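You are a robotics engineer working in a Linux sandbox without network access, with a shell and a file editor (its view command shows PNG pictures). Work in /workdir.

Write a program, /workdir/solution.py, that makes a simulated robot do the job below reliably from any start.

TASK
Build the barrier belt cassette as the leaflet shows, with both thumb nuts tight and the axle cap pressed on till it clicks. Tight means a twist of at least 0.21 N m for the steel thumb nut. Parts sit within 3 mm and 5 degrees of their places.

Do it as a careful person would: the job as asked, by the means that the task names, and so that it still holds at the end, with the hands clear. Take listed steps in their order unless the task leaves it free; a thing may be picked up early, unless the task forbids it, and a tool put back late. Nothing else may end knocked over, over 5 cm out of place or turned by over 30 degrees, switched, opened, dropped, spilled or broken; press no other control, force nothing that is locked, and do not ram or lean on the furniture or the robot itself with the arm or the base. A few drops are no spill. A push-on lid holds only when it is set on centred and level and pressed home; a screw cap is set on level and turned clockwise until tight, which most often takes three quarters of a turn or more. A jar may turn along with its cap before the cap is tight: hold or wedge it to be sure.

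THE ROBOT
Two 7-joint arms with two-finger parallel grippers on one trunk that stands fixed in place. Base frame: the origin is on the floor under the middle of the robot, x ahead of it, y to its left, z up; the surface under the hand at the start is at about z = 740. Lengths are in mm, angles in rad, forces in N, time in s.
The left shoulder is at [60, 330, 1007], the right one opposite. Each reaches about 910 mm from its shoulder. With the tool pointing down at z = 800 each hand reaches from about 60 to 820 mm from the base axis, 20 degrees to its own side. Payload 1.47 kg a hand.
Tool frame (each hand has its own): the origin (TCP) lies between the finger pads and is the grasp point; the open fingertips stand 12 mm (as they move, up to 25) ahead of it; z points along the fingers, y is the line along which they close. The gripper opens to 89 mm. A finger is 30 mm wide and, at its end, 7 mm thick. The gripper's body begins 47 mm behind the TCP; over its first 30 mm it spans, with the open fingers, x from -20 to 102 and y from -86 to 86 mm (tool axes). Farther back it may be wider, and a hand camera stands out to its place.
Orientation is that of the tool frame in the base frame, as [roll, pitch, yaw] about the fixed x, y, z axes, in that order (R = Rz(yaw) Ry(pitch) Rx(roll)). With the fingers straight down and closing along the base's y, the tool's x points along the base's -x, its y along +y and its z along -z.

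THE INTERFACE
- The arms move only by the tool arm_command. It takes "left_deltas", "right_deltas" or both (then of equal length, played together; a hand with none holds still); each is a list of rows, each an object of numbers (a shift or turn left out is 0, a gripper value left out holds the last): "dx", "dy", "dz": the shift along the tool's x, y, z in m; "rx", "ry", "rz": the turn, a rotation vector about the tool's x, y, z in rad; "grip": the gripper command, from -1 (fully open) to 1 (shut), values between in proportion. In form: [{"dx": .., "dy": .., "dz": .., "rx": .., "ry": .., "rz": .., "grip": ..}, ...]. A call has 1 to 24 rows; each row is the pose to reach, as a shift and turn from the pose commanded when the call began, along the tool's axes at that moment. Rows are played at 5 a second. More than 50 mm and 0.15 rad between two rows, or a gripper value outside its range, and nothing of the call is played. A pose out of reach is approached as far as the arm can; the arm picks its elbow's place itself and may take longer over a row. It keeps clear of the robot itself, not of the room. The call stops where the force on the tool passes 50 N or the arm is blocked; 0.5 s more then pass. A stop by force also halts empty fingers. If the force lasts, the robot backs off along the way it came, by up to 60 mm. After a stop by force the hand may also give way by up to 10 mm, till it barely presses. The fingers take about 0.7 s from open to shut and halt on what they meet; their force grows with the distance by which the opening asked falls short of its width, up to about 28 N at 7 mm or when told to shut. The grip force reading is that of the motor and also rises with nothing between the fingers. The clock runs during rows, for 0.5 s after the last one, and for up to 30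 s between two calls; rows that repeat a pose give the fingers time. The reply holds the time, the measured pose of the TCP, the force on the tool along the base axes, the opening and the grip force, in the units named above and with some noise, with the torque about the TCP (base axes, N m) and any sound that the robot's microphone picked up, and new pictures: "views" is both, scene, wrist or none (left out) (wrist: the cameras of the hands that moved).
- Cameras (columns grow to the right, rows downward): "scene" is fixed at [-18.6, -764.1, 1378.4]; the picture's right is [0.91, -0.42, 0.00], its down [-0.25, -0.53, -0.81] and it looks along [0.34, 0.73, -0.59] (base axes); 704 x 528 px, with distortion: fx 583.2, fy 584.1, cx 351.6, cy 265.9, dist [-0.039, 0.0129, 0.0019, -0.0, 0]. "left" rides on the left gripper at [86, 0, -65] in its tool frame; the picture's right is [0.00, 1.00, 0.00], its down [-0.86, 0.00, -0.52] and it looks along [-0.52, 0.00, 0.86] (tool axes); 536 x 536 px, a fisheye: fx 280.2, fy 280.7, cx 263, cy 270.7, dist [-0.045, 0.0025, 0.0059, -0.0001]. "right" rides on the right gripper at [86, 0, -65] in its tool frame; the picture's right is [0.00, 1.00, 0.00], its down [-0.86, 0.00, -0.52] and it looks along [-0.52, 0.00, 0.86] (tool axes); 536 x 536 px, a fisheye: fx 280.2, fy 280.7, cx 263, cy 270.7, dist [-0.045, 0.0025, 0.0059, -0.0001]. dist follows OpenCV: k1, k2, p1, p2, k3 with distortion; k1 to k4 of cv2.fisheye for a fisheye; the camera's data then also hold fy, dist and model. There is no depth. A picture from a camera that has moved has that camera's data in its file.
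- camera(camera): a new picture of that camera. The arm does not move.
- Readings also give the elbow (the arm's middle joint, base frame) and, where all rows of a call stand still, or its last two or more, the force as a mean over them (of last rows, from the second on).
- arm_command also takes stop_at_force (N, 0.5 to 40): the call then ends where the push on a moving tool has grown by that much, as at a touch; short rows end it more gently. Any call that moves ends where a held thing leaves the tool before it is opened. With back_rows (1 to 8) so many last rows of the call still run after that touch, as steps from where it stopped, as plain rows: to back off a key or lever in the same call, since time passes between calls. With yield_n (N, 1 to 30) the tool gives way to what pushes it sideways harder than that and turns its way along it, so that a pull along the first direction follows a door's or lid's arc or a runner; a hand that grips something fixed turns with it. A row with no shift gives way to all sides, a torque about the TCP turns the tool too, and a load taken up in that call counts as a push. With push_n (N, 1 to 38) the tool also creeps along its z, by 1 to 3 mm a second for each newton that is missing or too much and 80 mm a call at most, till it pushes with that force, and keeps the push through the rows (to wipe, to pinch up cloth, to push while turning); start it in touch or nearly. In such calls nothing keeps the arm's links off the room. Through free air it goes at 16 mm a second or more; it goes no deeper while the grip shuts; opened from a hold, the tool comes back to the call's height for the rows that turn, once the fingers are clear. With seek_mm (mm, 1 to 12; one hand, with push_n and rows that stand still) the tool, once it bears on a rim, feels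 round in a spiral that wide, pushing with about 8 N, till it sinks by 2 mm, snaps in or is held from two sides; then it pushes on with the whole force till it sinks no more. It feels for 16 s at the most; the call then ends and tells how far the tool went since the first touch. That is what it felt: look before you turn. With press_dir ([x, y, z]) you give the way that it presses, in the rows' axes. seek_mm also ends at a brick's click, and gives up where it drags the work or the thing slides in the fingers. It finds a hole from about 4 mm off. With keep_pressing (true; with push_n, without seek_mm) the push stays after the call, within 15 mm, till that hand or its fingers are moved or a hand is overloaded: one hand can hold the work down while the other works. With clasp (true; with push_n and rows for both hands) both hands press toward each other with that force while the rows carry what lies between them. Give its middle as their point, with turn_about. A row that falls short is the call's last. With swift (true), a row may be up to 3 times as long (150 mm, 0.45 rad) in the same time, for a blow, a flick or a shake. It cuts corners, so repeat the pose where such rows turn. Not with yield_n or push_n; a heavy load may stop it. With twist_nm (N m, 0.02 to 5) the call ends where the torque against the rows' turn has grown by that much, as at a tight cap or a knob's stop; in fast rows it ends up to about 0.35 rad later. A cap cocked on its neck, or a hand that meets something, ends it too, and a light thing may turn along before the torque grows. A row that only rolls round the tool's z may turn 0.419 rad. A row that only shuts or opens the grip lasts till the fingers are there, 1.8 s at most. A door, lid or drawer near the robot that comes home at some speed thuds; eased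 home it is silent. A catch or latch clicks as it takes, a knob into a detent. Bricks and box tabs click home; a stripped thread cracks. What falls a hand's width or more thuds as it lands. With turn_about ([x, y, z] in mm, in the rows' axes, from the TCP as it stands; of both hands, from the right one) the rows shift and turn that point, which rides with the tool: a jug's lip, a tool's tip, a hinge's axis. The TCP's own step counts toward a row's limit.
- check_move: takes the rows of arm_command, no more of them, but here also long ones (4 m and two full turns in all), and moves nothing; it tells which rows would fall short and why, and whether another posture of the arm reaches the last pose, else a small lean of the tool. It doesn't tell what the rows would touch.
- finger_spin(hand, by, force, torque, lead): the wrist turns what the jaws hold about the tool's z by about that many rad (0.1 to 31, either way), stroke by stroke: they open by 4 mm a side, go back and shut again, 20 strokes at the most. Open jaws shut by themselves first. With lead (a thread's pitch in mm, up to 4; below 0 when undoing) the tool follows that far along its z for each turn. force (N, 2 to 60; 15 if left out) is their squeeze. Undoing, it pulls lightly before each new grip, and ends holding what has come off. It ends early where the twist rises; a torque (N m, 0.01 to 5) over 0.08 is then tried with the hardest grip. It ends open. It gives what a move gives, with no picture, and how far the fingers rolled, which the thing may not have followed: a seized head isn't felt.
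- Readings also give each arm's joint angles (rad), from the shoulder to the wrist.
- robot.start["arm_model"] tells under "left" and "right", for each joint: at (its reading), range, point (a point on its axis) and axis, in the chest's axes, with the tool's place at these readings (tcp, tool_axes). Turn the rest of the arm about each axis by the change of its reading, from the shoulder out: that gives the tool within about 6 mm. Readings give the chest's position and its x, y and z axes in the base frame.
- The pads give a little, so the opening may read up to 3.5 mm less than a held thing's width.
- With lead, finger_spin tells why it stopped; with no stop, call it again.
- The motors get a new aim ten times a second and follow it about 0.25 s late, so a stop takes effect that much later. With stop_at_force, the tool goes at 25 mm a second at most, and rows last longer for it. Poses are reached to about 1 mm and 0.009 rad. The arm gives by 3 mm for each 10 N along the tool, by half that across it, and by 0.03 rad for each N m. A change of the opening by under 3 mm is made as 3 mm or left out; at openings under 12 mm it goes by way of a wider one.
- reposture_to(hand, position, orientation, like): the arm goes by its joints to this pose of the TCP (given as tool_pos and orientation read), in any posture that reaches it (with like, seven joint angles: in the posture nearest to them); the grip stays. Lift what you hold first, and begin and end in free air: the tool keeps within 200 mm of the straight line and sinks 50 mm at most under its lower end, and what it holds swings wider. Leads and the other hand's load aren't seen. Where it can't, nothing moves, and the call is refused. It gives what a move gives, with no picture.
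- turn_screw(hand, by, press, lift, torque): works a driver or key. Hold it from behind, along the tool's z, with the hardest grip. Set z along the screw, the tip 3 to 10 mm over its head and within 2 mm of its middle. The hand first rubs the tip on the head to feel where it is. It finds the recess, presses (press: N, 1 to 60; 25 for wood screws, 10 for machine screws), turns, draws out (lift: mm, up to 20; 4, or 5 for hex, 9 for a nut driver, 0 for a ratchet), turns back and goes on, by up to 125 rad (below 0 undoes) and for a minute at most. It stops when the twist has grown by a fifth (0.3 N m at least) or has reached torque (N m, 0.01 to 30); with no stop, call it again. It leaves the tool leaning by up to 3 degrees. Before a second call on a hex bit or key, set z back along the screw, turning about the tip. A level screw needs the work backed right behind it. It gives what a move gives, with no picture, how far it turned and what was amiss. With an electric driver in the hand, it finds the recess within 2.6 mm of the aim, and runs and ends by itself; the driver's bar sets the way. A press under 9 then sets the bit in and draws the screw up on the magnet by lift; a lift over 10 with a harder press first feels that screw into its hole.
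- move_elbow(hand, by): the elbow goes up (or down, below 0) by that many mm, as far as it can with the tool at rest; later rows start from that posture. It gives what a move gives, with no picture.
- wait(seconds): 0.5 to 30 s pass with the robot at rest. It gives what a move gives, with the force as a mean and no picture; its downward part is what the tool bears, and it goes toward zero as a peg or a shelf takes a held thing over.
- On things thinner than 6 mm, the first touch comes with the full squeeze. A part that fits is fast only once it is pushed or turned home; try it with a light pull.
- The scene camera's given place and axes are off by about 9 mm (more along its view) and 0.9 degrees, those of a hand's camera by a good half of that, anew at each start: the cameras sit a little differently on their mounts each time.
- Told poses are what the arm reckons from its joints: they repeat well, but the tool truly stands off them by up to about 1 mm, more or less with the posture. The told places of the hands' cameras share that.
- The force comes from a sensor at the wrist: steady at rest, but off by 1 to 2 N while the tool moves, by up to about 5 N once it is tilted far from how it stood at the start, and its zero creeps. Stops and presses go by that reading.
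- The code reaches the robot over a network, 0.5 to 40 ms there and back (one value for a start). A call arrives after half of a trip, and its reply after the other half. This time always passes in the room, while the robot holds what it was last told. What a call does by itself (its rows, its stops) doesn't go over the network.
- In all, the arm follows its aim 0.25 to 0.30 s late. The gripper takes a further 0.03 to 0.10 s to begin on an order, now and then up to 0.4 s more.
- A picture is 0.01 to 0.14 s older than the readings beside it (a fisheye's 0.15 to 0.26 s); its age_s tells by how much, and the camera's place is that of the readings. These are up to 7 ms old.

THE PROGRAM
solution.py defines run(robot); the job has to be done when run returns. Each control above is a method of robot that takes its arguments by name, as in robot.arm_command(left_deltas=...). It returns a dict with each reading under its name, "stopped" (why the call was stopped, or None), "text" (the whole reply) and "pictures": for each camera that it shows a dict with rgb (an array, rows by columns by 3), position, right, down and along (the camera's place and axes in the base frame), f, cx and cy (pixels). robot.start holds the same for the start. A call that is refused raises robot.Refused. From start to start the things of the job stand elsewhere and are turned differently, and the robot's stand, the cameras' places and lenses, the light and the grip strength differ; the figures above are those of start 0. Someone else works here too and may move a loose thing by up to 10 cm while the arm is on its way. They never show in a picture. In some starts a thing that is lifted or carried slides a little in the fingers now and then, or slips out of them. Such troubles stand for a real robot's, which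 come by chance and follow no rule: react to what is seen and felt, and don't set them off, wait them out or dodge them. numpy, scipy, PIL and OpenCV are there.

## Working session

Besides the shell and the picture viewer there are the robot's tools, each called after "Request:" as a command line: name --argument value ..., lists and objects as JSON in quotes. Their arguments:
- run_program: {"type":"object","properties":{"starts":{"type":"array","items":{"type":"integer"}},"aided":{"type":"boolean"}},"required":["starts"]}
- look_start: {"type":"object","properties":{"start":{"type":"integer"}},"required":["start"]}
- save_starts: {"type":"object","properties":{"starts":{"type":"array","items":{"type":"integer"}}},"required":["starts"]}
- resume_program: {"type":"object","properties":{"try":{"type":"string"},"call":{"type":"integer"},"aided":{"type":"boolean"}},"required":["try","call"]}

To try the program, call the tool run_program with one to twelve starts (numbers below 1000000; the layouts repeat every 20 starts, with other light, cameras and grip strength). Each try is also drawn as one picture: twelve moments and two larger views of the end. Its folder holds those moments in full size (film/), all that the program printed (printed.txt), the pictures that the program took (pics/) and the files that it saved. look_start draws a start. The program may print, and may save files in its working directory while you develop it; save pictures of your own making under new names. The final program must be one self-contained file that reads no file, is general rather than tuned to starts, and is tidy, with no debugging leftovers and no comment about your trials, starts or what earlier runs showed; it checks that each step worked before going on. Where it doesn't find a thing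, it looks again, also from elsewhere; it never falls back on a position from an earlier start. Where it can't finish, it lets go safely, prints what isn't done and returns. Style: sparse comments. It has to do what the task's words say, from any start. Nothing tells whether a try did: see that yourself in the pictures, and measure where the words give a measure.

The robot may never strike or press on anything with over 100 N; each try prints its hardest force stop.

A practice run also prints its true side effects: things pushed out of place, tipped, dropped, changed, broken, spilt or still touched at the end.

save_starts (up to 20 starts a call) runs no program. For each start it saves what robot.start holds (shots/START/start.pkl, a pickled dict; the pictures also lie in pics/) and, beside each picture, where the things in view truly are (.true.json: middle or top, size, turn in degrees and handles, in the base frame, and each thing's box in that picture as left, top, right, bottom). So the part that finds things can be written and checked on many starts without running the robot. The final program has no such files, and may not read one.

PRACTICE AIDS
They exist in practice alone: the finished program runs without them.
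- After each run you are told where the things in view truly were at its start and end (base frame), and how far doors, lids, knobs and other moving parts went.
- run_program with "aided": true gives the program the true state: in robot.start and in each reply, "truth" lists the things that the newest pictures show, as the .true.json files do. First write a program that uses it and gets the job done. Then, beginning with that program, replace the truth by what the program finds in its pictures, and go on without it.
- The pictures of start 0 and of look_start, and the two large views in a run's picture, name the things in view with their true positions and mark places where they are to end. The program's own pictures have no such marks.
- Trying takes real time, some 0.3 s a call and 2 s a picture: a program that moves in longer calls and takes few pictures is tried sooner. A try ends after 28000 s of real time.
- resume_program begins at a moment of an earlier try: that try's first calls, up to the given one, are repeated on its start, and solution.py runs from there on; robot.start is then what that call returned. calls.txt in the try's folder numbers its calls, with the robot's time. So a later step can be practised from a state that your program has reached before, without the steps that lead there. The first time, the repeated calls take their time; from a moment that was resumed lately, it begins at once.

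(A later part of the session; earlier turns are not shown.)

```bash
cd /workdir; cat src/b_vision.py src/d_bench.py
```

```text
# Vision

TEAL = np.float32([113, 150, 152])
MID_TABLE = np.array(list(product(range(280, 570, 10), range(-450, 310, 10), [0])), float)


def ramp(value, zero, one):
    return np.clip((value - zero) / (one - zero), 0, 1)


def sample(image, pixels):
    rows = pixels.reshape(len(pixels), -1, 2).astype(np.float32)
    values = cv2.remap(image, rows, None, cv2.INTER_LINEAR)
    return values.reshape(pixels.shape[:-1] + image.shape[2:])


class View:
    """One picture of a hand camera."""

    def __init__(self, picture, arm):
        self.arm, self.hand, self.gap = arm, arm.pose, arm.gap
        self.told = shift(*np.subtract(picture['position'], (0, 0, TABLE_Z)))
        axes = np.array([picture['right'], picture['down'], picture['along']], float).T
        self.told[:3, :3] = Rotation.from_matrix(axes).as_matrix()
        self.focal = np.array([picture['f'], picture['fy']])
        self.centre = np.array([picture['cx'], picture['cy']])
        self.lens = np.r_[picture['dist'][::-1], 1]
        self.image = cv2.GaussianBlur(np.asarray(picture['rgb'], np.float32), (0, 0), 0.6)
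        if arm.gain is None:
            # A camera's brightness and colour cast are taken from its first look at the table.
            arm.gain = TEAL / np.median(sample(self.image, self.project(MID_TABLE[self.shows(MID_TABLE)])), 0)
        self.image *= arm.gain
        self.colours = self.classify()

    @property
    def eye(self):
        return self.told @ self.arm.mount

    def classify(self):
        """How well each pixel matches each colour, judged against the table's own."""
        red, green, blue = cv2.split(np.log(cv2.GaussianBlur(self.image, (0, 0), 0.7) + 8))
        warm, cool, light = red - green, blue - green, np.maximum(red, green)
        table = (warm < -0.13) & (cool - warm > 0.1) & (cool < 0.2) & (light > 4)
        if table.sum() < 500:
            raise Failed('the table is not in view')
        teal = np.median(warm[table])
        warm, cool, light = warm - teal, cool - np.median(cool[table]), light - np.median(light[table])
        return {
            'table': ramp(warm, 0.18, 0.11) * ramp(abs(cool), 0.17, 0.09) * ramp(light, -0.9, -0.7),
            'grey': ramp(warm, 0.1, 0.18) * ramp(warm, 0.5, 0.4) * ramp(abs(cool), 0.2, 0.13) * ramp(light, -0.7, -0.5),
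            'brown': ramp(warm, 0.34, 0.44) * ramp(warm, 0.9, 0.8) * ramp(cool, -0.1, -0.17) * ramp(cool, -0.58, -0.45),
            'yellow': ramp(cool, -0.35, -0.5),
            'red': ramp(warm, 0.75, 0.95),
            'blue': ramp(cool, 0.15, 0.28),
            'dark': ramp(light, -0.1, -0.5),
        }

    def pixels(self, seen):
        """Projects points given in the camera's frame."""
        off = np.hypot(seen[..., 0], seen[..., 1]) + 1e-9
        angle = np.arctan2(off, seen[..., 2])
        return seen[..., :2] * (angle * np.polyval(self.lens, angle ** 2) / off)[..., None] * self.focal + self.centre

    def project(self, points):
        return self.pixels(carry(inverse(self.eye), points))

    def inside(self, pixels):
        size = self.image.shape[0]
        off = pixels - size / 2
        return (np.abs(off).max(-1) < size / 2 - 5) & (np.linalg.norm(off, axis=-1) < 0.53 * size)

    def shows(self, points, things=()):
        """Which points are in the picture and hidden neither by the hand nor by the (shape, pose) things."""
        eye = self.eye[:3, 3]
        shown = self.inside(self.project(points))
        for solids, pose, margin in [(gripper(self.gap)[:-2], self.hand, 0.8)] + [
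                (shape.solids, pose, -0.15) for shape, pose in things]:
            local = inverse(pose)
            shown &= ~blocked(carry(local, points), carry(local, eye), solids, margin)
        return shown

    def nearest_edges(self, seen, width):
        """For model edges in the camera's frame: the picture's edge next to each, its normal, and if there is one."""
        at = self.pixels(seen[:, :3])
        along = self.pixels(seen[:, :3] + 0.1 * seen[:, 3:]) - at
        along /= np.linalg.norm(along, axis=1, keepdims=True) + 1e-9
        across = along[:, ::-1] * (-1, 1)
        offsets = np.arange(-width - 1.5, width + 1.51, 0.25)
        lanes = at[:, None] + offsets[:, None] * across[:, None]
        profile = sum(sample(self.image, lanes + step * along[:, None]) for step in (-1, 0, 1)) / 3
        slope = np.linalg.norm(profile[:, 6:] - profile[:, :-6], axis=2)
        before, middle, after = slope[:, :-2], slope[:, 1:-1], slope[:, 2:]
        offsets = offsets[4:-4]
        merit = ((middle >= before) & (middle > after)) * middle * np.exp(-0.5 * (offsets / width) ** 2)
        best = np.arange(len(at)), merit.argmax(1)
        bend = np.minimum(before[best] - 2 * middle[best] + after[best], -1e-6)
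        offset = offsets[best[1]] + 0.125 * np.clip((before[best] - after[best]) / bend, -2, 2)
        return at + offset[:, None] * across, across, merit.max(1) > 11


Sighting = namedtuple('Sighting', 'view shape place others', defaults=[()])


def fit(sightings, spread, widths=(4, 2.5, 1.5, 1.5), start=None):
    """Fits values, with the given spread about zero, so that each sighting's shape at place(values) lies on
    the picture's edges. Returns them and, for each sighting, the share of its edges that were found."""
    spread = np.array(spread, float)
    values = np.zeros(len(spread)) if start is None else np.array(start, float)
    for width in widths:
        pairs = []
        for view, shape, place, others in sightings:
            pose = place(values)
            edges = shape.edges(carry(inverse(pose), view.eye[:3, 3]))
            edges = edges[view.shows(carry(pose, edges[:, :3]), [(shape, pose), *others])]
            if len(edges) < 6:
                return values, np.zeros(len(sightings))
            lens = inverse(view.eye)
            pairs.append((view, place, lens, edges[:, :3], *view.nearest_edges(move_edges(lens @ pose, edges), width)))

        def misses(trial):
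            return [((view.pixels(carry(lens @ place(trial), points)) - target) * across).sum(1)
                    for view, place, lens, points, target, across, _ in pairs]

        found = np.concatenate([pair[-1] for pair in pairs])
        miss = np.concatenate(misses(values))
        slopes = np.array([np.concatenate(misses(values + step)) - miss for step in np.diag(spread * 0.01)]).T / 0.01
        change = np.zeros(len(values))
        for scale in np.geomspace(width, max(0.35, width / 6), 6):
            weight = found / (1 + ((miss + slopes @ change) / scale) ** 2) / max(0.6, width / 3) ** 2
            change = -np.linalg.solve(slopes.T @ (weight[:, None] * slopes) + np.eye(len(values)),
                                      slopes.T @ (weight * miss) + values / spread)
        values = values + change * spread
    return values, np.array([np.mean(pair[-1] & (np.abs(miss) < 0.9)) for pair, miss in zip(pairs, misses(values))])


def refine(view, shape, pose, others=(), spread=(5, 5, 0.1, 0.5), widths=(4, 2.5, 1.5, 1.5)):
    """Fits x, y, yaw and height of a standing thing."""
    def place(values):
        return pose @ flat(*values)
    values, support = fit([Sighting(view, shape, place, others)], spread, widths)
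    return place(values), support[0]


def colour_match(view, shape, pose, others=()):
    """The worst share of a group of the shape's spots that have their colour."""
    shares = [1.0]
    for groups, hiding, unseen in ((shape.spots, others, 0.0), (shape.ground, [(shape, pose), *others], 1.0)):
        for colour, spots in groups:
            points = carry(pose, spots[:, :3])
            points = points[view.shows(points, hiding)]
            enough = len(points) >= len(spots) / 3
            shares.append(sample(view.colours[colour], view.project(points)).mean() if enough else unseen)
    return min(shares)


def candidates(view, shape, around, reach, yaws, step=2.0, count=4):
    """The likeliest poses of a standing shape within reach of a pose, by edge directions and colours."""
    edges = np.vstack(shape.rims)
    edges = edges[np.abs(edges[:, 5]) < 0.5][::len(edges) // 130 + 1]
    spots = shape.spots + shape.ground
    probes = [(None, edges, 1)] + [(colour, points, 1 / len(spots)) for colour, points in spots]
    inner = int(reach / step)
    border = int(max(np.hypot(*points[:, :2].T).max() for _, points, _ in probes) / step) + 2
    axis = np.arange(-inner - border, inner + border + 1) * step
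    grid = np.stack(np.meshgrid(axis, axis, [0], indexing='ij'), -1)[:, :, 0] + around[:3, 3]
    planes, layers = {}, {}

    def layer(z, channel):
        if z not in planes:
            pixels = view.project(grid + (0, 0, z))
            scale = step * view.focal[0] / max(view.eye[2, 3] - around[2, 3] - z, 50)
            image = np.log(sample(cv2.GaussianBlur(view.image, (0, 0), 0.4 * scale), pixels) + 20)
            dx, dy = np.gradient(image, axis=(0, 1))
            tensor = np.dstack([(dx * dx - dy * dy).sum(2), 2 * (dx * dy).sum(2)])
            tensor *= (view.inside(pixels) / ((dx * dx + dy * dy).sum(2) + 0.012))[..., None]
            planes[z] = pixels, cv2.GaussianBlur(tensor, (0, 0), 0.6)
        if (z, channel) not in layers:
            pixels, tensor = planes[z]
            layers[z, channel] = (sample(view.colours[channel], pixels) if channel in view.colours else
                                  tensor @ np.float32([-np.cos(channel * TURN / 12), -np.sin(channel * TURN / 12)]))
        return layers[z, channel]

    scores = np.zeros((len(yaws), 2 * inner + 1, 2 * inner + 1), np.float32)
    for score, yaw in zip(scores, yaws):
        for colour, part, weight in probes:
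            total = np.zeros_like(score)
            for x, y, z, tx, ty, _ in move_edges(spin(z=yaw), part):
                i, j = border + round(x / step), border + round(y / step)
                channel = colour or round(np.arctan2(ty, tx) * 12 / np.pi) % 12
                total += layer(round(z), channel)[i:i + len(score), j:j + len(score)]
            score += total * (weight / len(part))
    best, found = scores.max(0), []
    for _ in range(count):
        i, j = np.unravel_index(best.argmax(), best.shape)
        x, y, z = grid[border + i, border + j]
        found.append((flat(x, y, yaws[scores[:, i, j].argmax()], z), best[i, j]))
        cv2.circle(best, (int(j), int(i)), int(16 / step), -1, -1)
    return found


def best_quarter(views, shape, pose):
    """Settles which way round a nearly square thing stands."""
    turns = [pose @ spin(z=quarter * TURN / 4) for quarter in range(4)]
    return max(turns, key=lambda turned: sum(refine(view, shape, turned, widths=(1.5,))[1] for view in views))


def calibrate(views, far_views, shape, around):
    """Finds how the camera sits on its mount from views of one thing. Returns the thing's pose and support."""
    arm = views[0].arm
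    poses = [candidates(view, shape, around, 36, np.arange(120) * TURN / 120, count=1)[0][0] for view in views]
    poses = [refine(view, shape, pose, spread=(5, 5, 0.05, 10), widths=(5, 4, 3, 2))[0]
             for view, pose in zip(views, poses)]
    terms = np.vstack([np.c_[np.eye(3)[:, :2], -view.told[:3, :3]] for view in views])
    x, y, *offset = np.linalg.lstsq(terms, np.concatenate([pose[:3, 3] for pose in poses]), rcond=None)[0]
    arm.mount = shift(*offset)
    pose = best_quarter(views, shape, flat(x, y, yaw_of(poses[0])))

    def placer(eye):
        return lambda values: eye @ inverse(nudge(values)) @ inverse(eye) @ pose @ flat(*values[6:])

    for used in (views, views + [view for view in far_views if apart(view.eye, pose) < 330]):
        values, support = fit([Sighting(view, shape, placer(view.eye)) for view in used],
                              (3, 3, 3, 0.01, 0.01, 0.01, 3, 3, 0.05), (3, 2, 1.5, 1.5))
        arm.mount, pose = arm.mount @ nudge(values), pose @ flat(*values[6:])
    return pose, support[:len(views)].min()


# The parts and their places

Hold = namedtuple('Hold', 'tool width')


def grasp(width, tip, turn=0, tilt=0, roll=0, off=0):
    """The tool's pose on a part, with the fingertips at a height over the part's foot. Angles in degrees."""
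    lean = spin(x=deg(roll)) @ spin(y=deg(tilt))
    return Hold(flat(0, 0, deg(turn), tip) @ DOWN @ lean @ shift(-off, 0, -tip_reach(width)), width)


Kind = namedtuple('Kind', 'turns foot merit holds')
ROUND = 24
KINDS = {
    'pad': Kind(2, 0, 0.6, [grasp(20, 5), grasp(12, 5, 90)]),
    'bush': Kind(ROUND, 0, 1.35, [grasp(23.8, 2)]),
    'drum': Kind(ROUND, 0, 0.8, [grasp(54, 2)]),
    'roller': Kind(ROUND, 12, 0.9, [grasp(16.6, 64)]),
    'spool': Kind(ROUND, 0, 0.6, [grasp(55.5, 35)]),
    'pillar': Kind(ROUND, 12, 0.9, [grasp(15.6, 64)]),
    'panel': Kind(2, 12, 0.5, [grasp(4, 71)]),
    'lid': Kind(4, 0, 0.8, [grasp(31.4, 7.5, turn) for turn in (0, 30, 60)]),
    'nut': Kind(ROUND, 0, 1.2, [grasp(29, 3)]),
    'cap': Kind(ROUND, 0, 0.8, [grasp(22, 2)]),
}

Step = namedtuple('Step', 'kind seat entry hold', defaults=[None])
STEPS = [
    # The hand only fits between the rods if it takes a pad across its corners.
    Step('pad', shift(25, 0, PLATE), POCKET_TOP, grasp(23.3, 9.5, 32, 11, 2.4, -1)),
    Step('pad', shift(-25, 0, PLATE), POCKET_TOP, grasp(23.3, 10, 147, 9.45, -2.4, -0.3)),
    Step('bush', shift(z=PLATE), AXLE_TOP),
    Step('drum', shift(z=26), AXLE_TOP),
    *(Step('roller', shift(*at, PLATE), PIN_TOP) for at in PINS),
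    Step('spool', shift(z=39.5), AXLE_TOP),
    Step('bush', shift(z=89.5), AXLE_TOP),
    *(Step('pillar', shift(*at, PLATE), STUD_TOP if at in STUDS else ROD_TOP) for at in CORNERS),
    *(Step('panel', raised(slot, PLATE), SLOT_TOP) for slot in SLOTS),
    Step('lid', shift(z=105.5), AXLE_TOP - 1),
    *(Step('nut', shift(*at, 111.5), STUD_TOP) for at in STUDS),
    Step('cap', shift(z=125.5), AXLE_TOP),
]


@dataclass(eq=False)
class Thing:
    kind: str
    pose: np.ndarray
    merit: float = 0.0

    @property
    def shape(self):
        return SHAPES[self.kind]

    @property
    def cloud(self):
        return carry(self.pose, WHOLE_SHAPES[self.kind].cloud)

    @property
    def ready(self):
        """Whether it stands as the parts do at the start."""
        levels = (0, PLATE) if self.kind in ('roller', 'pillar') else (KINDS[self.kind].foot,)
        return self.pose[2, 2] > 0.999 and any(abs(self.pose[2, 3] - level) < 1 for level in levels)


def sight(view, kind, around, reach, others=(), count=6):
    """The parts of a kind that a view seems to show, the surest first; a merit over 1 is a find."""
    shape, (turns, _, merit, _) = SHAPES[kind], KINDS[kind]
    yaws = [0] if turns == ROUND else np.arange(0, TURN / turns, deg(15 if kind == 'pad' else 5))
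    things = []
    for pose, score in candidates(view, shape, around, reach, yaws, count=count):
        pose, support = refine(view, shape, pose, others, (3, 3, 0.1 if turns < ROUND else 1e-4, 0.3), (2.5, 1.5))
        score *= support * colour_match(view, shape, pose, others) / merit
        things.append(Thing(kind, at_height(pose, around[2, 3]), score))
    return sorted(things, key=lambda thing: -thing.merit)


def overlap(a, b):
    """Whether two sightings claim the same room."""
    return any(ranges(one.cloud, other.pose[:2, 3]).min() < 14 for one, other in ((a, b), (b, a)))


CELLS = np.stack(np.meshgrid(np.arange(100.0, 900, 10), np.arange(-800.0, 700, 10), indexing='ij'), -1)


def carve(views):
    """Points on whatever stands on or beside the table, which is all room through which no view saw the table,
    and which cells of the table are clear."""
    grid = np.pad(CELLS, ((0, 0), (0, 0), (0, 1)))[:, :, None] + np.outer(np.arange(0, 260, 20), (0, 0, 1))
    free = np.zeros(grid.shape[:3], bool)
    for view in views:
        ground = np.maximum(view.colours['table'], view.colours['brown']) > 0.5
        ground = ndimage.binary_opening(ground, iterations=2).astype(np.float32)
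        free |= sample(ground, view.project(grid)) > 0.5
    before_table = (np.cumsum(free[:, :, 0], axis=0) == 0) & free[:, :, 0].any(0)
    solid = (np.cumsum(free, axis=2) == 0) & ~before_table[..., None]
    return grid[solid & ~ndimage.binary_erosion(solid, border_value=1)], free[:, :, 0]


def stands_under(things):
    """The peg board and the panel stand, as (shape, pose), from the parts on them."""
    stands = []
    for kinds, board, holder in ((('roller', 'pillar'), block(80, 55, PLATE), post(3.5, 32)),
                                 (('panel',), block(75, 48, PLATE), block(43, 7, STAND_TOP))):
        poses = [thing.pose for thing in things if thing.kind in kinds]
        if len(poses) > 1:
            places = np.array([pose[:2, 3] for pose in poses])
            x, y = np.linalg.svd(places - places.mean(0))[2][0]
            stands.append((Shape([board], []), flat(*places.mean(0), np.arctan2(y, x))))
            stands += [(Shape([holder], []), at_height(pose, 0)) for pose in poses]
    return stands


class Bench:
    """What is known about the table: the loose parts, the cassette so far, and the rest."""

    def __init__(self):
        self.things, self.stands, self.clutter, self.table = [], [], np.zeros((0, 3)), None
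        self.base, self.built, self.todo = None, SHAPES['base'], list(STEPS)

    def register(self, views):
        """Takes in the parts that views show."""
        seen = []
        for view, kind in product(views, KINDS):
            middle = shift(*view.eye[:2, 3] - 50 * view.hand[:2, 0], KINDS[kind].foot)
            seen += [thing for thing in sight(view, kind, middle, 230) if thing.merit > 0.8]
        for thing in sorted(seen, key=lambda thing: -thing.merit):
            if self.lacks(thing.kind) and apart(thing.pose, self.base) > 65 and not any(
                    overlap(thing, other) for other in self.things):
                self.things.append(thing)
        self.stands = stands_under(self.things)

    def stock(self, kind):
        return [thing for thing in self.things if thing.kind == kind]

    def at_hand(self, kind):
        return [thing for thing in self.stock(kind) if thing.ready]

    def lacks(self, kind):
        return len(self.stock(kind)) < sum(step.kind == kind for step in self.todo)

    def forget(self, *things):
        self.things = [other for other in self.things if other not in things]

    def map_clutter(self, views):
        points, clear = carve(views)
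        known = cKDTree(np.vstack([carry(self.base, self.built.cloud)] + [thing.cloud for thing in self.things])[:, :2])
        self.clutter = points[known.query(points[:, :2])[0] > 24]
        self.table = clear | (known.query(CELLS)[0] <= 24)

    def known(self, but=None):
        """All that is known by its shape, as (shape, pose)."""
        loose = [(thing.shape, thing.pose) for thing in self.things if thing is not but]
        return loose + [(self.built, self.base)] + self.stands

    def obstacles(self, but):
        return np.vstack([carry(pose, shape.cloud) for shape, pose in self.known(but)] + [self.clutter])

    def free_spots(self, thing):
        """Places on the table with their room to spare round a part."""
        spots = CELLS[::2, ::2].reshape(-1, 2)
        to_edge = 10 * ndimage.distance_transform_edt(np.pad(self.table, 1))[1:-1:2, 1:-1:2].ravel()
        room = np.minimum(to_edge, cKDTree(self.obstacles(thing)[:, :2]).query(spots)[0])
        room -= np.hypot(*thing.shape.cloud[:, :2].T).max()
        return spots[room > 15], room[room > 15]

    def free_slots(self, thing):
        """The poses that a panel can take in the stand."""
        slots = [raised(pose, PLATE) for shape, pose in self.stands if shape.height == STAND_TOP]
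        taken = [other.pose for other in self.things if other is not thing]
        slots = [slot for slot in slots if all(apart(slot, pose) > 20 for pose in taken)]
        return [slot @ spin(z=turn) for slot in slots for turn in (0, np.pi)]

    def around(self, thing):
        """The things near one, as (shape, pose)."""
        return [(shape, pose) for shape, pose in self.known(thing) if shape.rims and apart(pose, thing.pose) < 220]

    def room(self, tool, gaps, others):
        """A rating of the room that the hand has at a pose."""
        points = np.vstack([np.zeros((0, 3))] + [carry(pose, shape.cloud) for shape, pose in others])
        return (2 * min(12, *(clearance(tool, gap, points) for gap in gaps))
                + min(20, clearance(tool, max(gaps), self.clutter)))

    def follow(self, thing, view):
        """Corrects a part's pose from a view. Returns whether it is still about where it was."""
        others, turns = self.around(thing), KINDS[thing.kind].turns
        near = sight(view, thing.kind, thing.pose, 24, others, 2)[0].pose
        turn = (yaw_of(near) - yaw_of(thing.pose) + np.pi / turns) % (TURN / turns) - np.pi / turns
        starts = thing.pose, shift(*near[:3, 3]) @ spin(z=yaw_of(thing.pose) + turn * (turns < ROUND))
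        spread = 3, 3, 0.05 if turns < ROUND else 1e-4, 0.3
        fits = [refine(view, thing.shape, start, others, spread) for start in starts]
        pose, support = max(fits, key=lambda found: found[1])
        colour = colour_match(view, thing.shape, pose, others)
        log('  follow', pose, support, colour)  #DEV
        if support < 0.45 or colour < 0.3:
            return False
        thing.pose = at_height(pose, thing.pose[2, 3])
        return True

    def follow_base(self, view, others=()):
        """Corrects the base's pose from a view. Returns whether it was seen."""
        pose, support = refine(view, self.built, self.base, others, (3, 3, 0.03, 0.6))
        if support < 0.5:
            log('  base?', pose, support)  #DEV
            yaws = yaw_of(self.base) + deg(np.arange(-44, 45, 4))
            pose = candidates(view, self.built, self.base, 120, yaws, count=1)[0][0]
            pose, support = refine(view, self.built, pose, others, (3, 3, 0.05, 0.6))
        if support < 0.5:
            return False
        bare = Shape(self.built.solids, SHAPES['base'].rims, SHAPES['base'].flanks)
        self.base = refine(view, bare, pose, others, (1, 1, 0.01, 0.3), (1.5, 1.5))[0]
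        log('  base', pose, support, self.base)  #DEV
        return True

    def follow_seat(self, view, seat, others):
        """Corrects the base's pose from close by, so that it is right at one seat whatever the camera's tilt."""
        def place(values):
            return self.base @ seat @ nudge(values) @ inverse(seat)
        values, support = fit([Sighting(view, self.built, place, others)], (1.5, 1.5, 1, 0.006, 0.006, 0.01))
        log('  seat', values * (1, 1, 1, 57, 57, 57), support)  #DEV
        if support[0] > 0.5:
            self.base = place(values * (1, 1, 1, 0, 0, 1))

    def follow_held(self, view, kind, held):
        """A part's pose in the fingers, from a view. It can slide and turn between them, but not leave their middle."""
        pivot = shift(z=tip_reach(view.gap) - 5)

        def moved(values):
            return pivot @ nudge(values) @ inverse(pivot) @ held

        cassette = [(self.built, self.base)]
        sightings = [Sighting(view, HELD_SHAPES[kind], lambda values: view.hand @ moved(values), cassette)]
        twist = {'pad': 0.01, 'lid': 0.03}.get(kind, 0.003)
        sink = {'panel': 2, 'pillar': 0.7, 'roller': 0.7, 'spool': 0.7}.get(kind, 0.1)
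        values, support = fit(sightings, (1.2, 0.5, sink, 0.003, 0.005, twist), (5, 4, 2.5, 1.5, 1.5))
        log('  held', values * (1, 1, 1, 57, 57, 57), support)  #DEV
        if support[0] < 0.75 and kind != 'cap':
            slides = np.arange(0, min(30, SHAPES[kind].height / 2), 4)
            twists = np.linspace(-0.3, 0.3, 7) if kind in ('pad', 'lid') else [0]
            if KINDS[kind].turns == ROUND:
                shifts, spread = [0], (1, 0.5, 15, 0.003, 0.005, twist)
            else:
                shifts = -4, 0, 4
                spread = (3, 0.5, 3, 0.05, 0.1, 0.15) if kind == 'pad' else (3, 0.5, 15, 0.003, 0.02, 5 * twist)
            slid, share = max((fit(sightings, spread, start=(x, 0, z, 0, 0, turn))
                               for x, z, turn in product(shifts, slides, twists)), key=lambda found: found[1][0])
            log('  slid', slid * (1, 1, 1, 57, 57, 57), share)  #DEV
            values = slid if share[0] > support[0] + 0.15 else values
        if kind != 'pad':
            return moved(values * (1, 1, 1, 0, 1, kind == 'lid'))
        # Between the rods the hand has no room to make up for a pad's tilt, and little for its turn.
        if np.linalg.norm(values[3:]) > 0.1:
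            raise Failed('it has turned in the fingers')
        change = inverse(held) @ moved(values)
        return held @ flat(*change[:2, 3], yaw_of(change), change[2, 3])

    def seated(self, step, view):
        shape = SHAPES[step.kind]
        seat, others = self.base @ step.seat, [(self.built, self.base)]
        pose, support = refine(view, shape, seat, others, (0.6, 0.6, 0.03, 2))
        colour = colour_match(view, Shape([], [], spots=shape.spots[:1]), pose, others)
        log('  seated', inverse(seat) @ pose, support, colour)  #DEV
        return support > 0.4 and colour > (0.88 if step.kind == 'pad' else 0.4) and abs(pose[2, 3] - seat[2, 3]) < 4

    def tick_off(self, step):
        self.built += SHAPES[step.kind].moved(step.seat)
        self.todo = [other for other in self.todo if other is not step]
```

```bash
cd /workdir; cat src/d_search.py src/dev.py
```

```text
# Finding a part that may lie anywhere and anyhow

VOXEL = 3.0
ONE_WAY_UP = ('nut', 'cap', 'lid')


def middle_of(shape):
    return np.array([0, 0, shape.height / 2])


def core_of(shape):
    """Points a little inside a shape, counted from its middle."""
    points = shape.cloud - middle_of(shape)
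    points = points[np.random.default_rng(0).choice(len(points), 60)]
    return points * (1 - 2 / np.maximum(np.abs(points).max(0), 3))


def flipped(shape, pose):
    return pose @ shift(z=shape.height) @ DOWN


def levelled(shape, pose):
    """The pose of a round part, turned on its own axis till its y is level."""
    return pose @ spin(z=np.arctan2(pose[2, 1], pose[2, 0])) if shape.flanks else pose


def lowest(shape, pose):
    return carry(pose, shape.cloud)[:, 2].min()


def outline_mask(view, things):
    mask = np.zeros(view.image.shape[:2], np.uint8)
    for solids, pose in things:
        for solid in solids:
            pixels = view.project(carry(pose, Shape([solid], []).cloud))
            cv2.fillConvexPoly(mask, cv2.convexHull(pixels.round().astype(np.int32)), 1)
    return cv2.dilate(mask, np.ones((5, 5))) > 0


def evidence(view, colour, size, others):
    """How strongly each pixel speaks for a stray thing of a colour and size."""
    match = view.colours[colour].astype(np.float32)
    wide = cv2.morphologyEx(np.uint8(match > 0.5), cv2.MORPH_OPEN, np.ones((int(1.4 * size),) * 2))
    alike = [(shape.solids, pose) for shape, pose in others if any(name == colour for name, _ in shape.spots)]
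    match[outline_mask(view, alike) | (cv2.dilate(wide, np.ones((7, 7))) > 0)] *= 0.5
    match = np.maximum(match, 0.3 * outline_mask(view, [(shape.solids, pose) for shape, pose in others]))
    match[outline_mask(view, [(gripper(view.gap)[5:-2], view.hand)])] = 0.5
    return cv2.GaussianBlur(match, (0, 0), 1)


def stands_out(view, shape, pose, colour):
    """The share of the pixels round a part that lack its colour."""
    mask = np.uint8(outline_mask(view, [(shape.solids, pose)]))
    halo = cv2.dilate(mask, np.ones((11, 11))) > mask
    return 1 - np.mean(view.colours[colour][halo]) if halo.any() else 0


def guesses(views, kind, centre, reach, others, table):
    """Poses that put a part where all views show its colour."""
    shape, colour = WHOLE_SHAPES[kind], SHAPES[kind].spots[0][0]
    core, corner = core_of(shape), np.r_[centre[:2, 3] - reach, -2 * VOXEL]
    axes = [np.arange(0, span, VOXEL) for span in (2 * reach, 2 * reach, 170)]
    grid = np.stack(np.meshgrid(*axes, indexing='ij'), -1) + corner
    size = np.median(np.ptp(shape.cloud, axis=0))
    volume = np.mean([sample(evidence(view, colour, size, others), view.project(grid)) for view in views], 0) ** 2
    volume[cKDTree(CELLS[table]).query(grid[:, :, 0, :2])[0] > 15] = 0
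    likely = np.nonzero(volume > 0.1)
    for other, pose in others:
        volume[likely] *= depth_in(other.solids, carry(inverse(pose), grid[likely])) < 2

    def score(places, turns):
        points = places[:, None] + core @ turns.as_matrix().transpose(0, 2, 1)
        inside = ndimage.map_coordinates(volume, ((points - corner) / VOXEL).T, order=1)
        return inside.mean(0) - 0.001 * points[:, :, 2].min(1)

    random, count = np.random.default_rng(0), 1500
    weight = volume.ravel().astype(float) ** 3 + 1e-12
    places = grid.reshape(-1, 3)[random.choice(len(weight), count, p=weight / weight.sum())]
    turns = (Rotation.from_rotvec(np.outer(random.uniform(0, TURN, count), (0, 0, 1)))
             * Rotation.create_group('O')[random.integers(0, 24, count)])
    best = score(places, turns)
    for scale in np.geomspace(1, 0.1, 80):
        tried = places + random.normal(0, 8 * scale, (count, 3))
        turned = Rotation.from_rotvec(random.normal(0, scale * np.array([0.15, 0.15, 0.4]), (count, 3))) * turns
        scores = score(tried, turned)
        better = scores > best + 0.002
        places[better], best[better] = tried[better], scores[better]
        turns = Rotation.from_quat(np.where(better[:, None], turned.as_quat(), turns.as_quat()))
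    chosen = []
    for index in np.argsort(-best):
        if len(chosen) < 48 and np.sum(np.linalg.norm(places[chosen] - places[index], axis=1) < 30) < 12:
            chosen.append(index)
    return [nudge(np.r_[places[index], turns[int(index)].as_rotvec()]) @ shift(*-middle_of(shape)) for index in chosen]


def settle(views, kind, pose, others, widths=(6, 4, 2.5, 1.5, 1.5), square=False):
    """Fits a part in all six ways to several views; or square, as it would rest on a level top."""
    shape, colour = WHOLE_SHAPES[kind], SHAPES[kind].spots[0][0]
    middle, core = shift(*carry(pose, middle_of(shape))), core_of(shape) + middle_of(shape)
    others = [(other, at) for other, at in others if apart(at, pose) < 200]
    hiding = [(other, at) for other, at in others if other.rims]
    views = [view for view in views if view.shows(carry(pose, core), hiding).mean() > 0.5]
    if len(views) < 2:
        return Thing(kind, pose)
    if square:
        pose = levelled(shape, pose)
        axis = np.abs(pose[2, :3]).argmax()
        pose = middle @ righting(pose[:3, axis] * np.sign(pose[2, axis])) @ inverse(middle) @ pose

    def place(values):
        return middle @ nudge(values) @ inverse(middle) @ pose

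    lean = 1e-4 if square else 0.15
    values, support = fit([Sighting(view, shape, place, hiding) for view in views], (4, 4, 4, lean, lean, 0.15), widths)
    pose, low = place(values), lowest(shape, place(values))
    match = np.mean([sample(view.colours[colour], view.project(carry(pose, core))).mean() for view in views])
    pose = raised(pose, (0 if low < 6 else PLATE if low < 16 else low) - low)
    skin = carry(pose, shape.cloud)
    touches = any(depth_in(other.solids, carry(inverse(at), skin)).max() > -4 for other, at in others)
    rests = -8 < low and (low < 6 or touches)
    free = np.all([depth_in(other.solids, carry(inverse(at) @ pose, core)) < 1.5 for other, at in hiding], 0).mean()
    alone = np.mean([stands_out(view, shape, pose, colour) for view in views])
    merit = support.sum() / (len(views) + 0.5) * min(1, 0.3 + match) * free ** 2 * (0.65 + 0.5 * alone)
    thing = Thing(kind, pose, merit * (1 if rests else 0.5) + 0.05 * square)
    thing.info = support.mean(), match, rests, free, len(views), square, low, alone  #DEV
    return thing


def standing(views, kind, centre, reach, others, levels):
    """Poses in which views show a part upright, each with the number of views that agree."""
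    seen = [thing for view, level in product(views, levels)
            for thing in sight(view, kind, at_height(centre, level), reach, others, 3) if thing.merit > 0.5
            and all(apart(thing.pose, pose) > 12 for shape, pose in others if shape is thing.shape)]
    sure = [thing.pose for thing in seen if thing.merit > 0.8]
    return [(sum(np.linalg.norm((pose - thing.pose)[:3, 3]) < 3.5 for pose in sure), thing.pose)
            for thing in sorted(seen, key=lambda thing: -thing.merit)]


def search(views, kind, centre, reach, others, table, hints=()):
    """The likeliest place of a part that is none of the other things."""
    shape = WHOLE_SHAPES[kind]
    upright = standing(views, kind, centre, reach, others, (0, PLATE, STUD_TOP)[:2 + (kind == 'lid')])
    agreed = [pose for count, pose in upright if count > 1][:1]
    if agreed and shape.height > 40:
        return Thing(kind, agreed[0], 1)
    starts = agreed or [*hints, *(pose for _, pose in upright[:8]), *guesses(views, kind, centre, reach, others, table)]
    finds = sorted((settle(views, kind, pose, others) for pose in starts), key=lambda thing: -thing.merit)[:3]
    middle, turns = shift(*middle_of(shape)), [np.eye(4), DOWN, spin(y=np.pi / 2), spin(x=np.pi / 2)]
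    starts = [levelled(shape, thing.pose) @ middle @ turn @ inverse(middle) for thing, turn in product(finds, turns)]
    finds = [settle(views, kind, pose, others, (3, 2, 1.5, 1.5), square) for pose in starts for square in (False, True)]
    best = max(finds, key=lambda thing: thing.merit)
    if best.pose[2, 2] < 0 and kind not in ONE_WAY_UP:
        best.pose = flipped(shape, best.pose)
    return best


# Taking a stray part up and standing it right

Regrip = namedtuple('Regrip', 'rating tool width rest')
PLAY = 8.0


def contacts(points, tips):
    """For each place of the fingertip: the length, share and middle of the patch of points that its pad covers."""
    points = points[::len(points) // 120 + 1]
    offsets = points[None] - tips[:, None]
    covered = (np.abs(offsets[..., 0]) < 13.5) & (np.abs(offsets[..., 2] + 13) < 12.8)
    weight = covered / np.maximum(covered.sum(1, keepdims=True), 1)
    middle = weight @ points
    return np.sqrt(12 * (weight @ points ** 2 - middle ** 2).sum(1).clip(0)), covered.mean(1), middle[:, ::2]


def headings(pose):
    """Level directions all round, starting from the most level axis of a pose."""
    x, y, _ = pose[:3, np.abs(pose[2, :3]).argmin()]
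    return np.arctan2(y, x) + np.arange(24) * TURN / 24


def pinches(thing):
    """Tool poses with level fingers that grip a part, as (rating, tools, width) for each way of turning the hand."""
    shape = WHOLE_SHAPES[thing.kind]
    pose = levelled(shape, thing.pose)
    skin = carry(pose, Shape(shape.solids[:1], []).skin(1.5))
    for yaw, tilt in product(headings(pose), deg(np.arange(-45, 61, 15))):
        axes = flat(0, 0, yaw) @ DOWN @ spin(y=tilt)
        points = skin @ axes[:3, :3]
        low, high = points.min(0), points.max(0)
        width = high[1] - low[1]
        if width > FULL_GAP - PLAY:
            continue
        tips = np.array(list(product(np.linspace(low[0] - 12, high[0] + 12, 21), [(low[1] + high[1]) / 2],
                                     np.linspace(low[2] + 2, high[2] + 10, 25))))
        (left, share, here), (right, _, there) = (contacts(points[np.abs(points[:, 1] - side[1]) < 0.8], tips)
                                                  for side in (low, high))
        patch, skew = np.minimum(left, right), np.linalg.norm(here - there, axis=1) / width
        tools = np.tile(axes, (len(tips), 1, 1))
        tools[:, :3, 3] = (tips - (0, 0, tip_reach(width))) @ axes[:3, :3].T
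        over_table = tools[:, 2, 3] + min((hand_corners(gap) @ axes[2, :3]).min() for gap in (width, width + PLAY))
        good = (patch > 4) & (skew < 0.33) & (over_table > 0.2)
        rating = 2 * np.minimum(patch, 14) + 12 * share + 2 * np.minimum(over_table, 2) - 30 * skew - 9 * abs(tilt)
        if good.any():
            yield rating[good], tools[good], width


def choice(ratings):
    """The places of the best rating and of a few lesser ones."""
    ranks = np.argsort(-ratings)[:np.sum(ratings > -500)]
    return ranks[np.unique(np.geomspace(1, len(ranks), 10).astype(int)) - 1] if len(ranks) else []


def regrips(thing):
    """Ways to take a part, the best first: to hand it over, to set it upright, or to get a step nearer to that."""
    shape, found = WHOLE_SHAPES[thing.kind], []
    points, axis = thing.cloud, thing.pose[:3, 2]
    for rating, tools, width in pinches(thing):
        axes = tools[0, :3, :3]
        if thing.kind == 'panel' and width > 50 and abs(axis @ axes[:, 2]) < 0.3:
            off = np.abs((tools[:, :3, 3] + tip_reach(width) * axes[:, 2] - points.mean(0)) @ axis)
            total = rating + 80 - off / 2
            found += [Regrip(total[index], tools[index], width, None) for index in choice(total)]
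        ups = [(axis, 60, shape.height < 20), (np.array([0, 0, 1.0]), 0, True)]
        if thing.kind not in ONE_WAY_UP:
            ups.append((-axis, 60, shape.height < 20))
        elif axis[2] < -0.5:
            ups += [(side * np.cross(axis, axes[:, 1]), 40, True) for side in (-1, 1)]
        for up, gain, may_fall in ups:
            up = up / np.linalg.norm(up)
            x, y, z = up @ axes
            tilt = np.arctan2(x, -z)
            if abs(y) > 0.35 or not deg(-48) < tilt < deg(77):
                continue
            spare = tools[:, :3, 3] @ up + (hand_corners(width) @ (x, y, z)).min() - (points @ up).min() - 1
            total = rating + gain - 7 * tilt ** 2 - 30 * abs(y) + np.interp(spare, (-8, 0, 60), (-16, 0, 6))
            total[spare < -8 * may_fall] = -1000
            rest = righting(up) @ shift(*-carry(thing.pose, middle_of(shape))) @ thing.pose
            rest = raised(rest, -lowest(shape, rest))
            found += [Regrip(total[index], tools[index], width, rest) for index in choice(total)]
    return sorted(found, key=lambda regrip: -regrip.rating)


def shoves(thing, bench):
    """Ways to push a part into the open with shut fingers, as (rating, the tool's first pose, its shift)."""
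    shape = WHOLE_SHAPES[thing.kind]
    points = carry(thing.pose, shape.skin(5))
    middle, foot = carry(thing.pose, middle_of(shape)), points[:, 2].min()
    near = [(other.solids, inverse(pose)) for other, pose in bench.known(thing) if apart(pose, thing.pose) < 280]
    beyond = cKDTree(np.vstack([bench.clutter[:, :2], CELLS[~bench.table]]))

    def room(moved):
        to_things = [-depth_in(solids, carry(into, moved)) for solids, into in near]
        return np.min([beyond.query(moved[:, :2])[0], *to_things], 0)

    for yaw in headings(levelled(shape, thing.pose)):
        lane = flat(*middle[:2], yaw, foot + 1.5)
        rooms = np.array([room(points + length * lane[:3, 0]) for length in range(0, 101, 10)])
        free = np.cumsum(rooms.min(1) < min(rooms[0].min(), 0) - 2) == 0
        gains = np.where(free, np.minimum(np.median(rooms, 1), 40) - np.arange(11) / 4, -100)
        if gains.argmax() < 2:
            continue
        local = carry(inverse(lane), points)
        behind = local[np.abs(local[:, 1]) < 16, 0].min() - 4
        for quarter, tilt, aside in product(range(4), (0, -20, 20, -35, 35), (0, -6, 6, -12, 12)):
            tool = spin(z=quarter * TURN / 4) @ DOWN @ spin(y=deg(tilt)) @ shift(z=-tip_reach(0))
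            tips = carry(tool, list(product((-15, 15), (-7, 7), [tip_reach(0)])))
            tool = lane @ shift(behind - tips[:, 0].max(), aside, -tips[:, 2].min()) @ tool
            if clearance(tool, 0, points) > 1 and clearance(shift(*9 * lane[:3, 0]) @ tool, 0, points) < -2:
                rating = gains.max() / 2 - abs(aside) / 2 - abs(tilt) / 10 - 5 * (quarter % 2 == 0)
                yield rating, tool, (10 * gains.argmax() + 4) * lane[:3, 0]


import pickle, base64, zlib, traceback
np.set_printoptions(precision=2, suppress=True, linewidth=200)
CALLS = [0]


def log(*items):
    out = []
    for i in items:
        if isinstance(i, np.ndarray) and i.shape == (4, 4):
            out.append('(%.1f %.1f %.1f @%.1f)' % (*i[:3, 3], np.degrees(yaw_of(i))))
        elif isinstance(i, (float, np.floating)):
            out.append('%.2f' % i)
        else:
            out.append(str(i))
    with open('log.txt', 'a') as f:
        f.write('[%d] ' % CALLS[0] + ' '.join(out) + '\n')


_call, _view = Arm.call, View.__init__


def call(self, name, **arguments):
    CALLS[0] += 1
    reply = _call(self, name, **arguments)
    import re
    with open('texts.txt', 'a') as f:
        f.write(''.join(re.sub(r'-?[0-9.]+', '#', l)[:200] + '\n' for l in reply['text'].split('\n') if not l.startswith(('left_', 'right_', 'chest', 'time_s', 'head pan')) and name != 'camera'))
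    if name == 'camera' and reply.get('truth'):
        with open('truth.txt', 'a') as f:
            f.write(repr((CALLS[0], reply['truth'])) + '\n')
    if name != 'camera':
        text = ' '.join(l for l in reply['text'].split('\n') if not l.startswith(('left_', 'right_', 'chest', 'time_s', 'head pan', 'stops so far')) and 'joints allow' not in l and 'by as much as was asked; the comm' not in l)
        if text.strip(): log('    >', name, text[:300].replace('; the commanded pose is now the measured one', ''))
    for t in reply.get('truth') or []:
        if np.linalg.norm(np.subtract(t['centre'], self.read('tool_pos'))) < 80 and self.pose[2, 3] > 150 and t['foot_top_z'][0] > 860: log('    true', t['name'], t['centre'], t['foot_top_z'], 'yaw', t['yaw'], 'tilt', t['tilt'])
    with open('trace.txt', 'a') as f:
        f.write('%d %s %s t%.1f %s gap %.1f F %s T %s %s\n' % (CALLS[0], self.side, name, self.readings['time_s'], self.pose[:3, 3], self.gap, self.read('contact_force'), self.read('torque'), self.read('joint angles')))
    return reply


def view(self, picture, arm):
    with open('views.txt', 'a') as f:
        f.write(repr((CALLS[0], arm.side, arm.gap, arm.pose.tolist(), arm.mount.tolist())) + '\n')
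    _view(self, picture, arm)


Arm.call, View.__init__ = call, view


def dump(job):
    b = job.bench
    state = dict(calls=CALLS[0], mounts=[(a.mount, a.aside, a.wall) for a in job.arms], gains=[a.gain for a in job.arms], busy=job.arms.index(job.busy), base=b.base,
                 done=len(STEPS) - len(b.todo), left=[i for i, t in enumerate(STEPS) if any(t is u for u in b.todo)], things=[(t.kind, t.pose, t.merit) for t in b.things], clutter=b.clutter.astype(np.int16), table=b.table, stands=[([tuple(x) for x in sh.solids], p) for sh, p in b.stands])
    pickle.dump(state, open('state%02d.pkl' % state['done'], 'wb'))


def load(job, text):
    s, b = pickle.loads(zlib.decompress(base64.b64decode(text))), job.bench
    CALLS[0] = s['calls']
    for a, m in zip(job.arms, s['mounts']):
        a.mount, a.aside, a.wall = (*m, 450)[:3]
    for a, g in zip(job.arms, s.get('gains', (1, 1))):
        a.gain = g
    job.busy, b.base, b.clutter = job.arms[s['busy']], s['base'], s['clutter'].astype(float)
    b.table, b.stands = s['table'], [(Shape([Solid(*x) for x in sh], []), p) for sh, p in s['stands']]
    b.things = [Thing(*t) for t in s['things']]
    b.todo = [STEPS[i] for i in s['left']]
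    for i, step in enumerate(STEPS):
        if i not in s['left']:
            b.built += SHAPES[step.kind].moved(step.seat)


_aim, PLANNED = Job.take_aim, {}


def take_aim(self, move):
    done, arm = len(STEPS) - len(self.bench.todo), move.arm
    if done in PLANNED:
        goal = self.over_seat(move, TRAVEL)
        spot = goal.copy()
        spot[:2, 3] = (flat(*self.bench.base[:2, 3], yaw_of(goal)) @ shift(x=80))[:2, 3]
        spot = arm.rolled(spot, arm.roll(goal))
        poses = arm.path(arm.aim, spot, 20) + arm.path(spot, goal, 40)
        share = PLANNED.pop(done)
        if share > 0:
            arm.play(poses[:1 + int(share * len(poses))])
        log('  DROP', move.thing.kind, arm.pose, inverse(self.bench.base) @ arm.pose)
        arm.set_gap(move.hold.width + 5)
        arm.set_gap(0)
        raise Failed('dropped')
    _aim(self, move)


Job.take_aim = take_aim


def run(robot):
    job = Job(robot)
    if DROPS != '0':
        count, span, *seed = DROPS.split('@')
        rng = np.random.default_rng(int(seed[0]) if seed else int(np.sum(robot.start['pictures']['scene']['rgb'])))
        PLANNED.update({int(i): rng.uniform(-0.3, 1) for i in rng.choice(eval(span), int(count), replace=False)})
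    try:
        if STATES and robot.start['time_s'] > 5:
            load(job, STATES[min(STATES, key=lambda t: abs(t - robot.start['time_s']))])
        else:
            job.survey()
        first = len(STEPS) - len(job.bench.todo)
        while True:
            dump(job)
            done = len(STEPS) - len(job.bench.todo)
            if not job.bench.todo or done >= (UNTIL if UNTIL > 0 else first - UNTIL):
                break
            job.do_next()
        job.clear_away()
    except Exception:
        log(traceback.format_exc()[-700:])
        print('FAILED')
```

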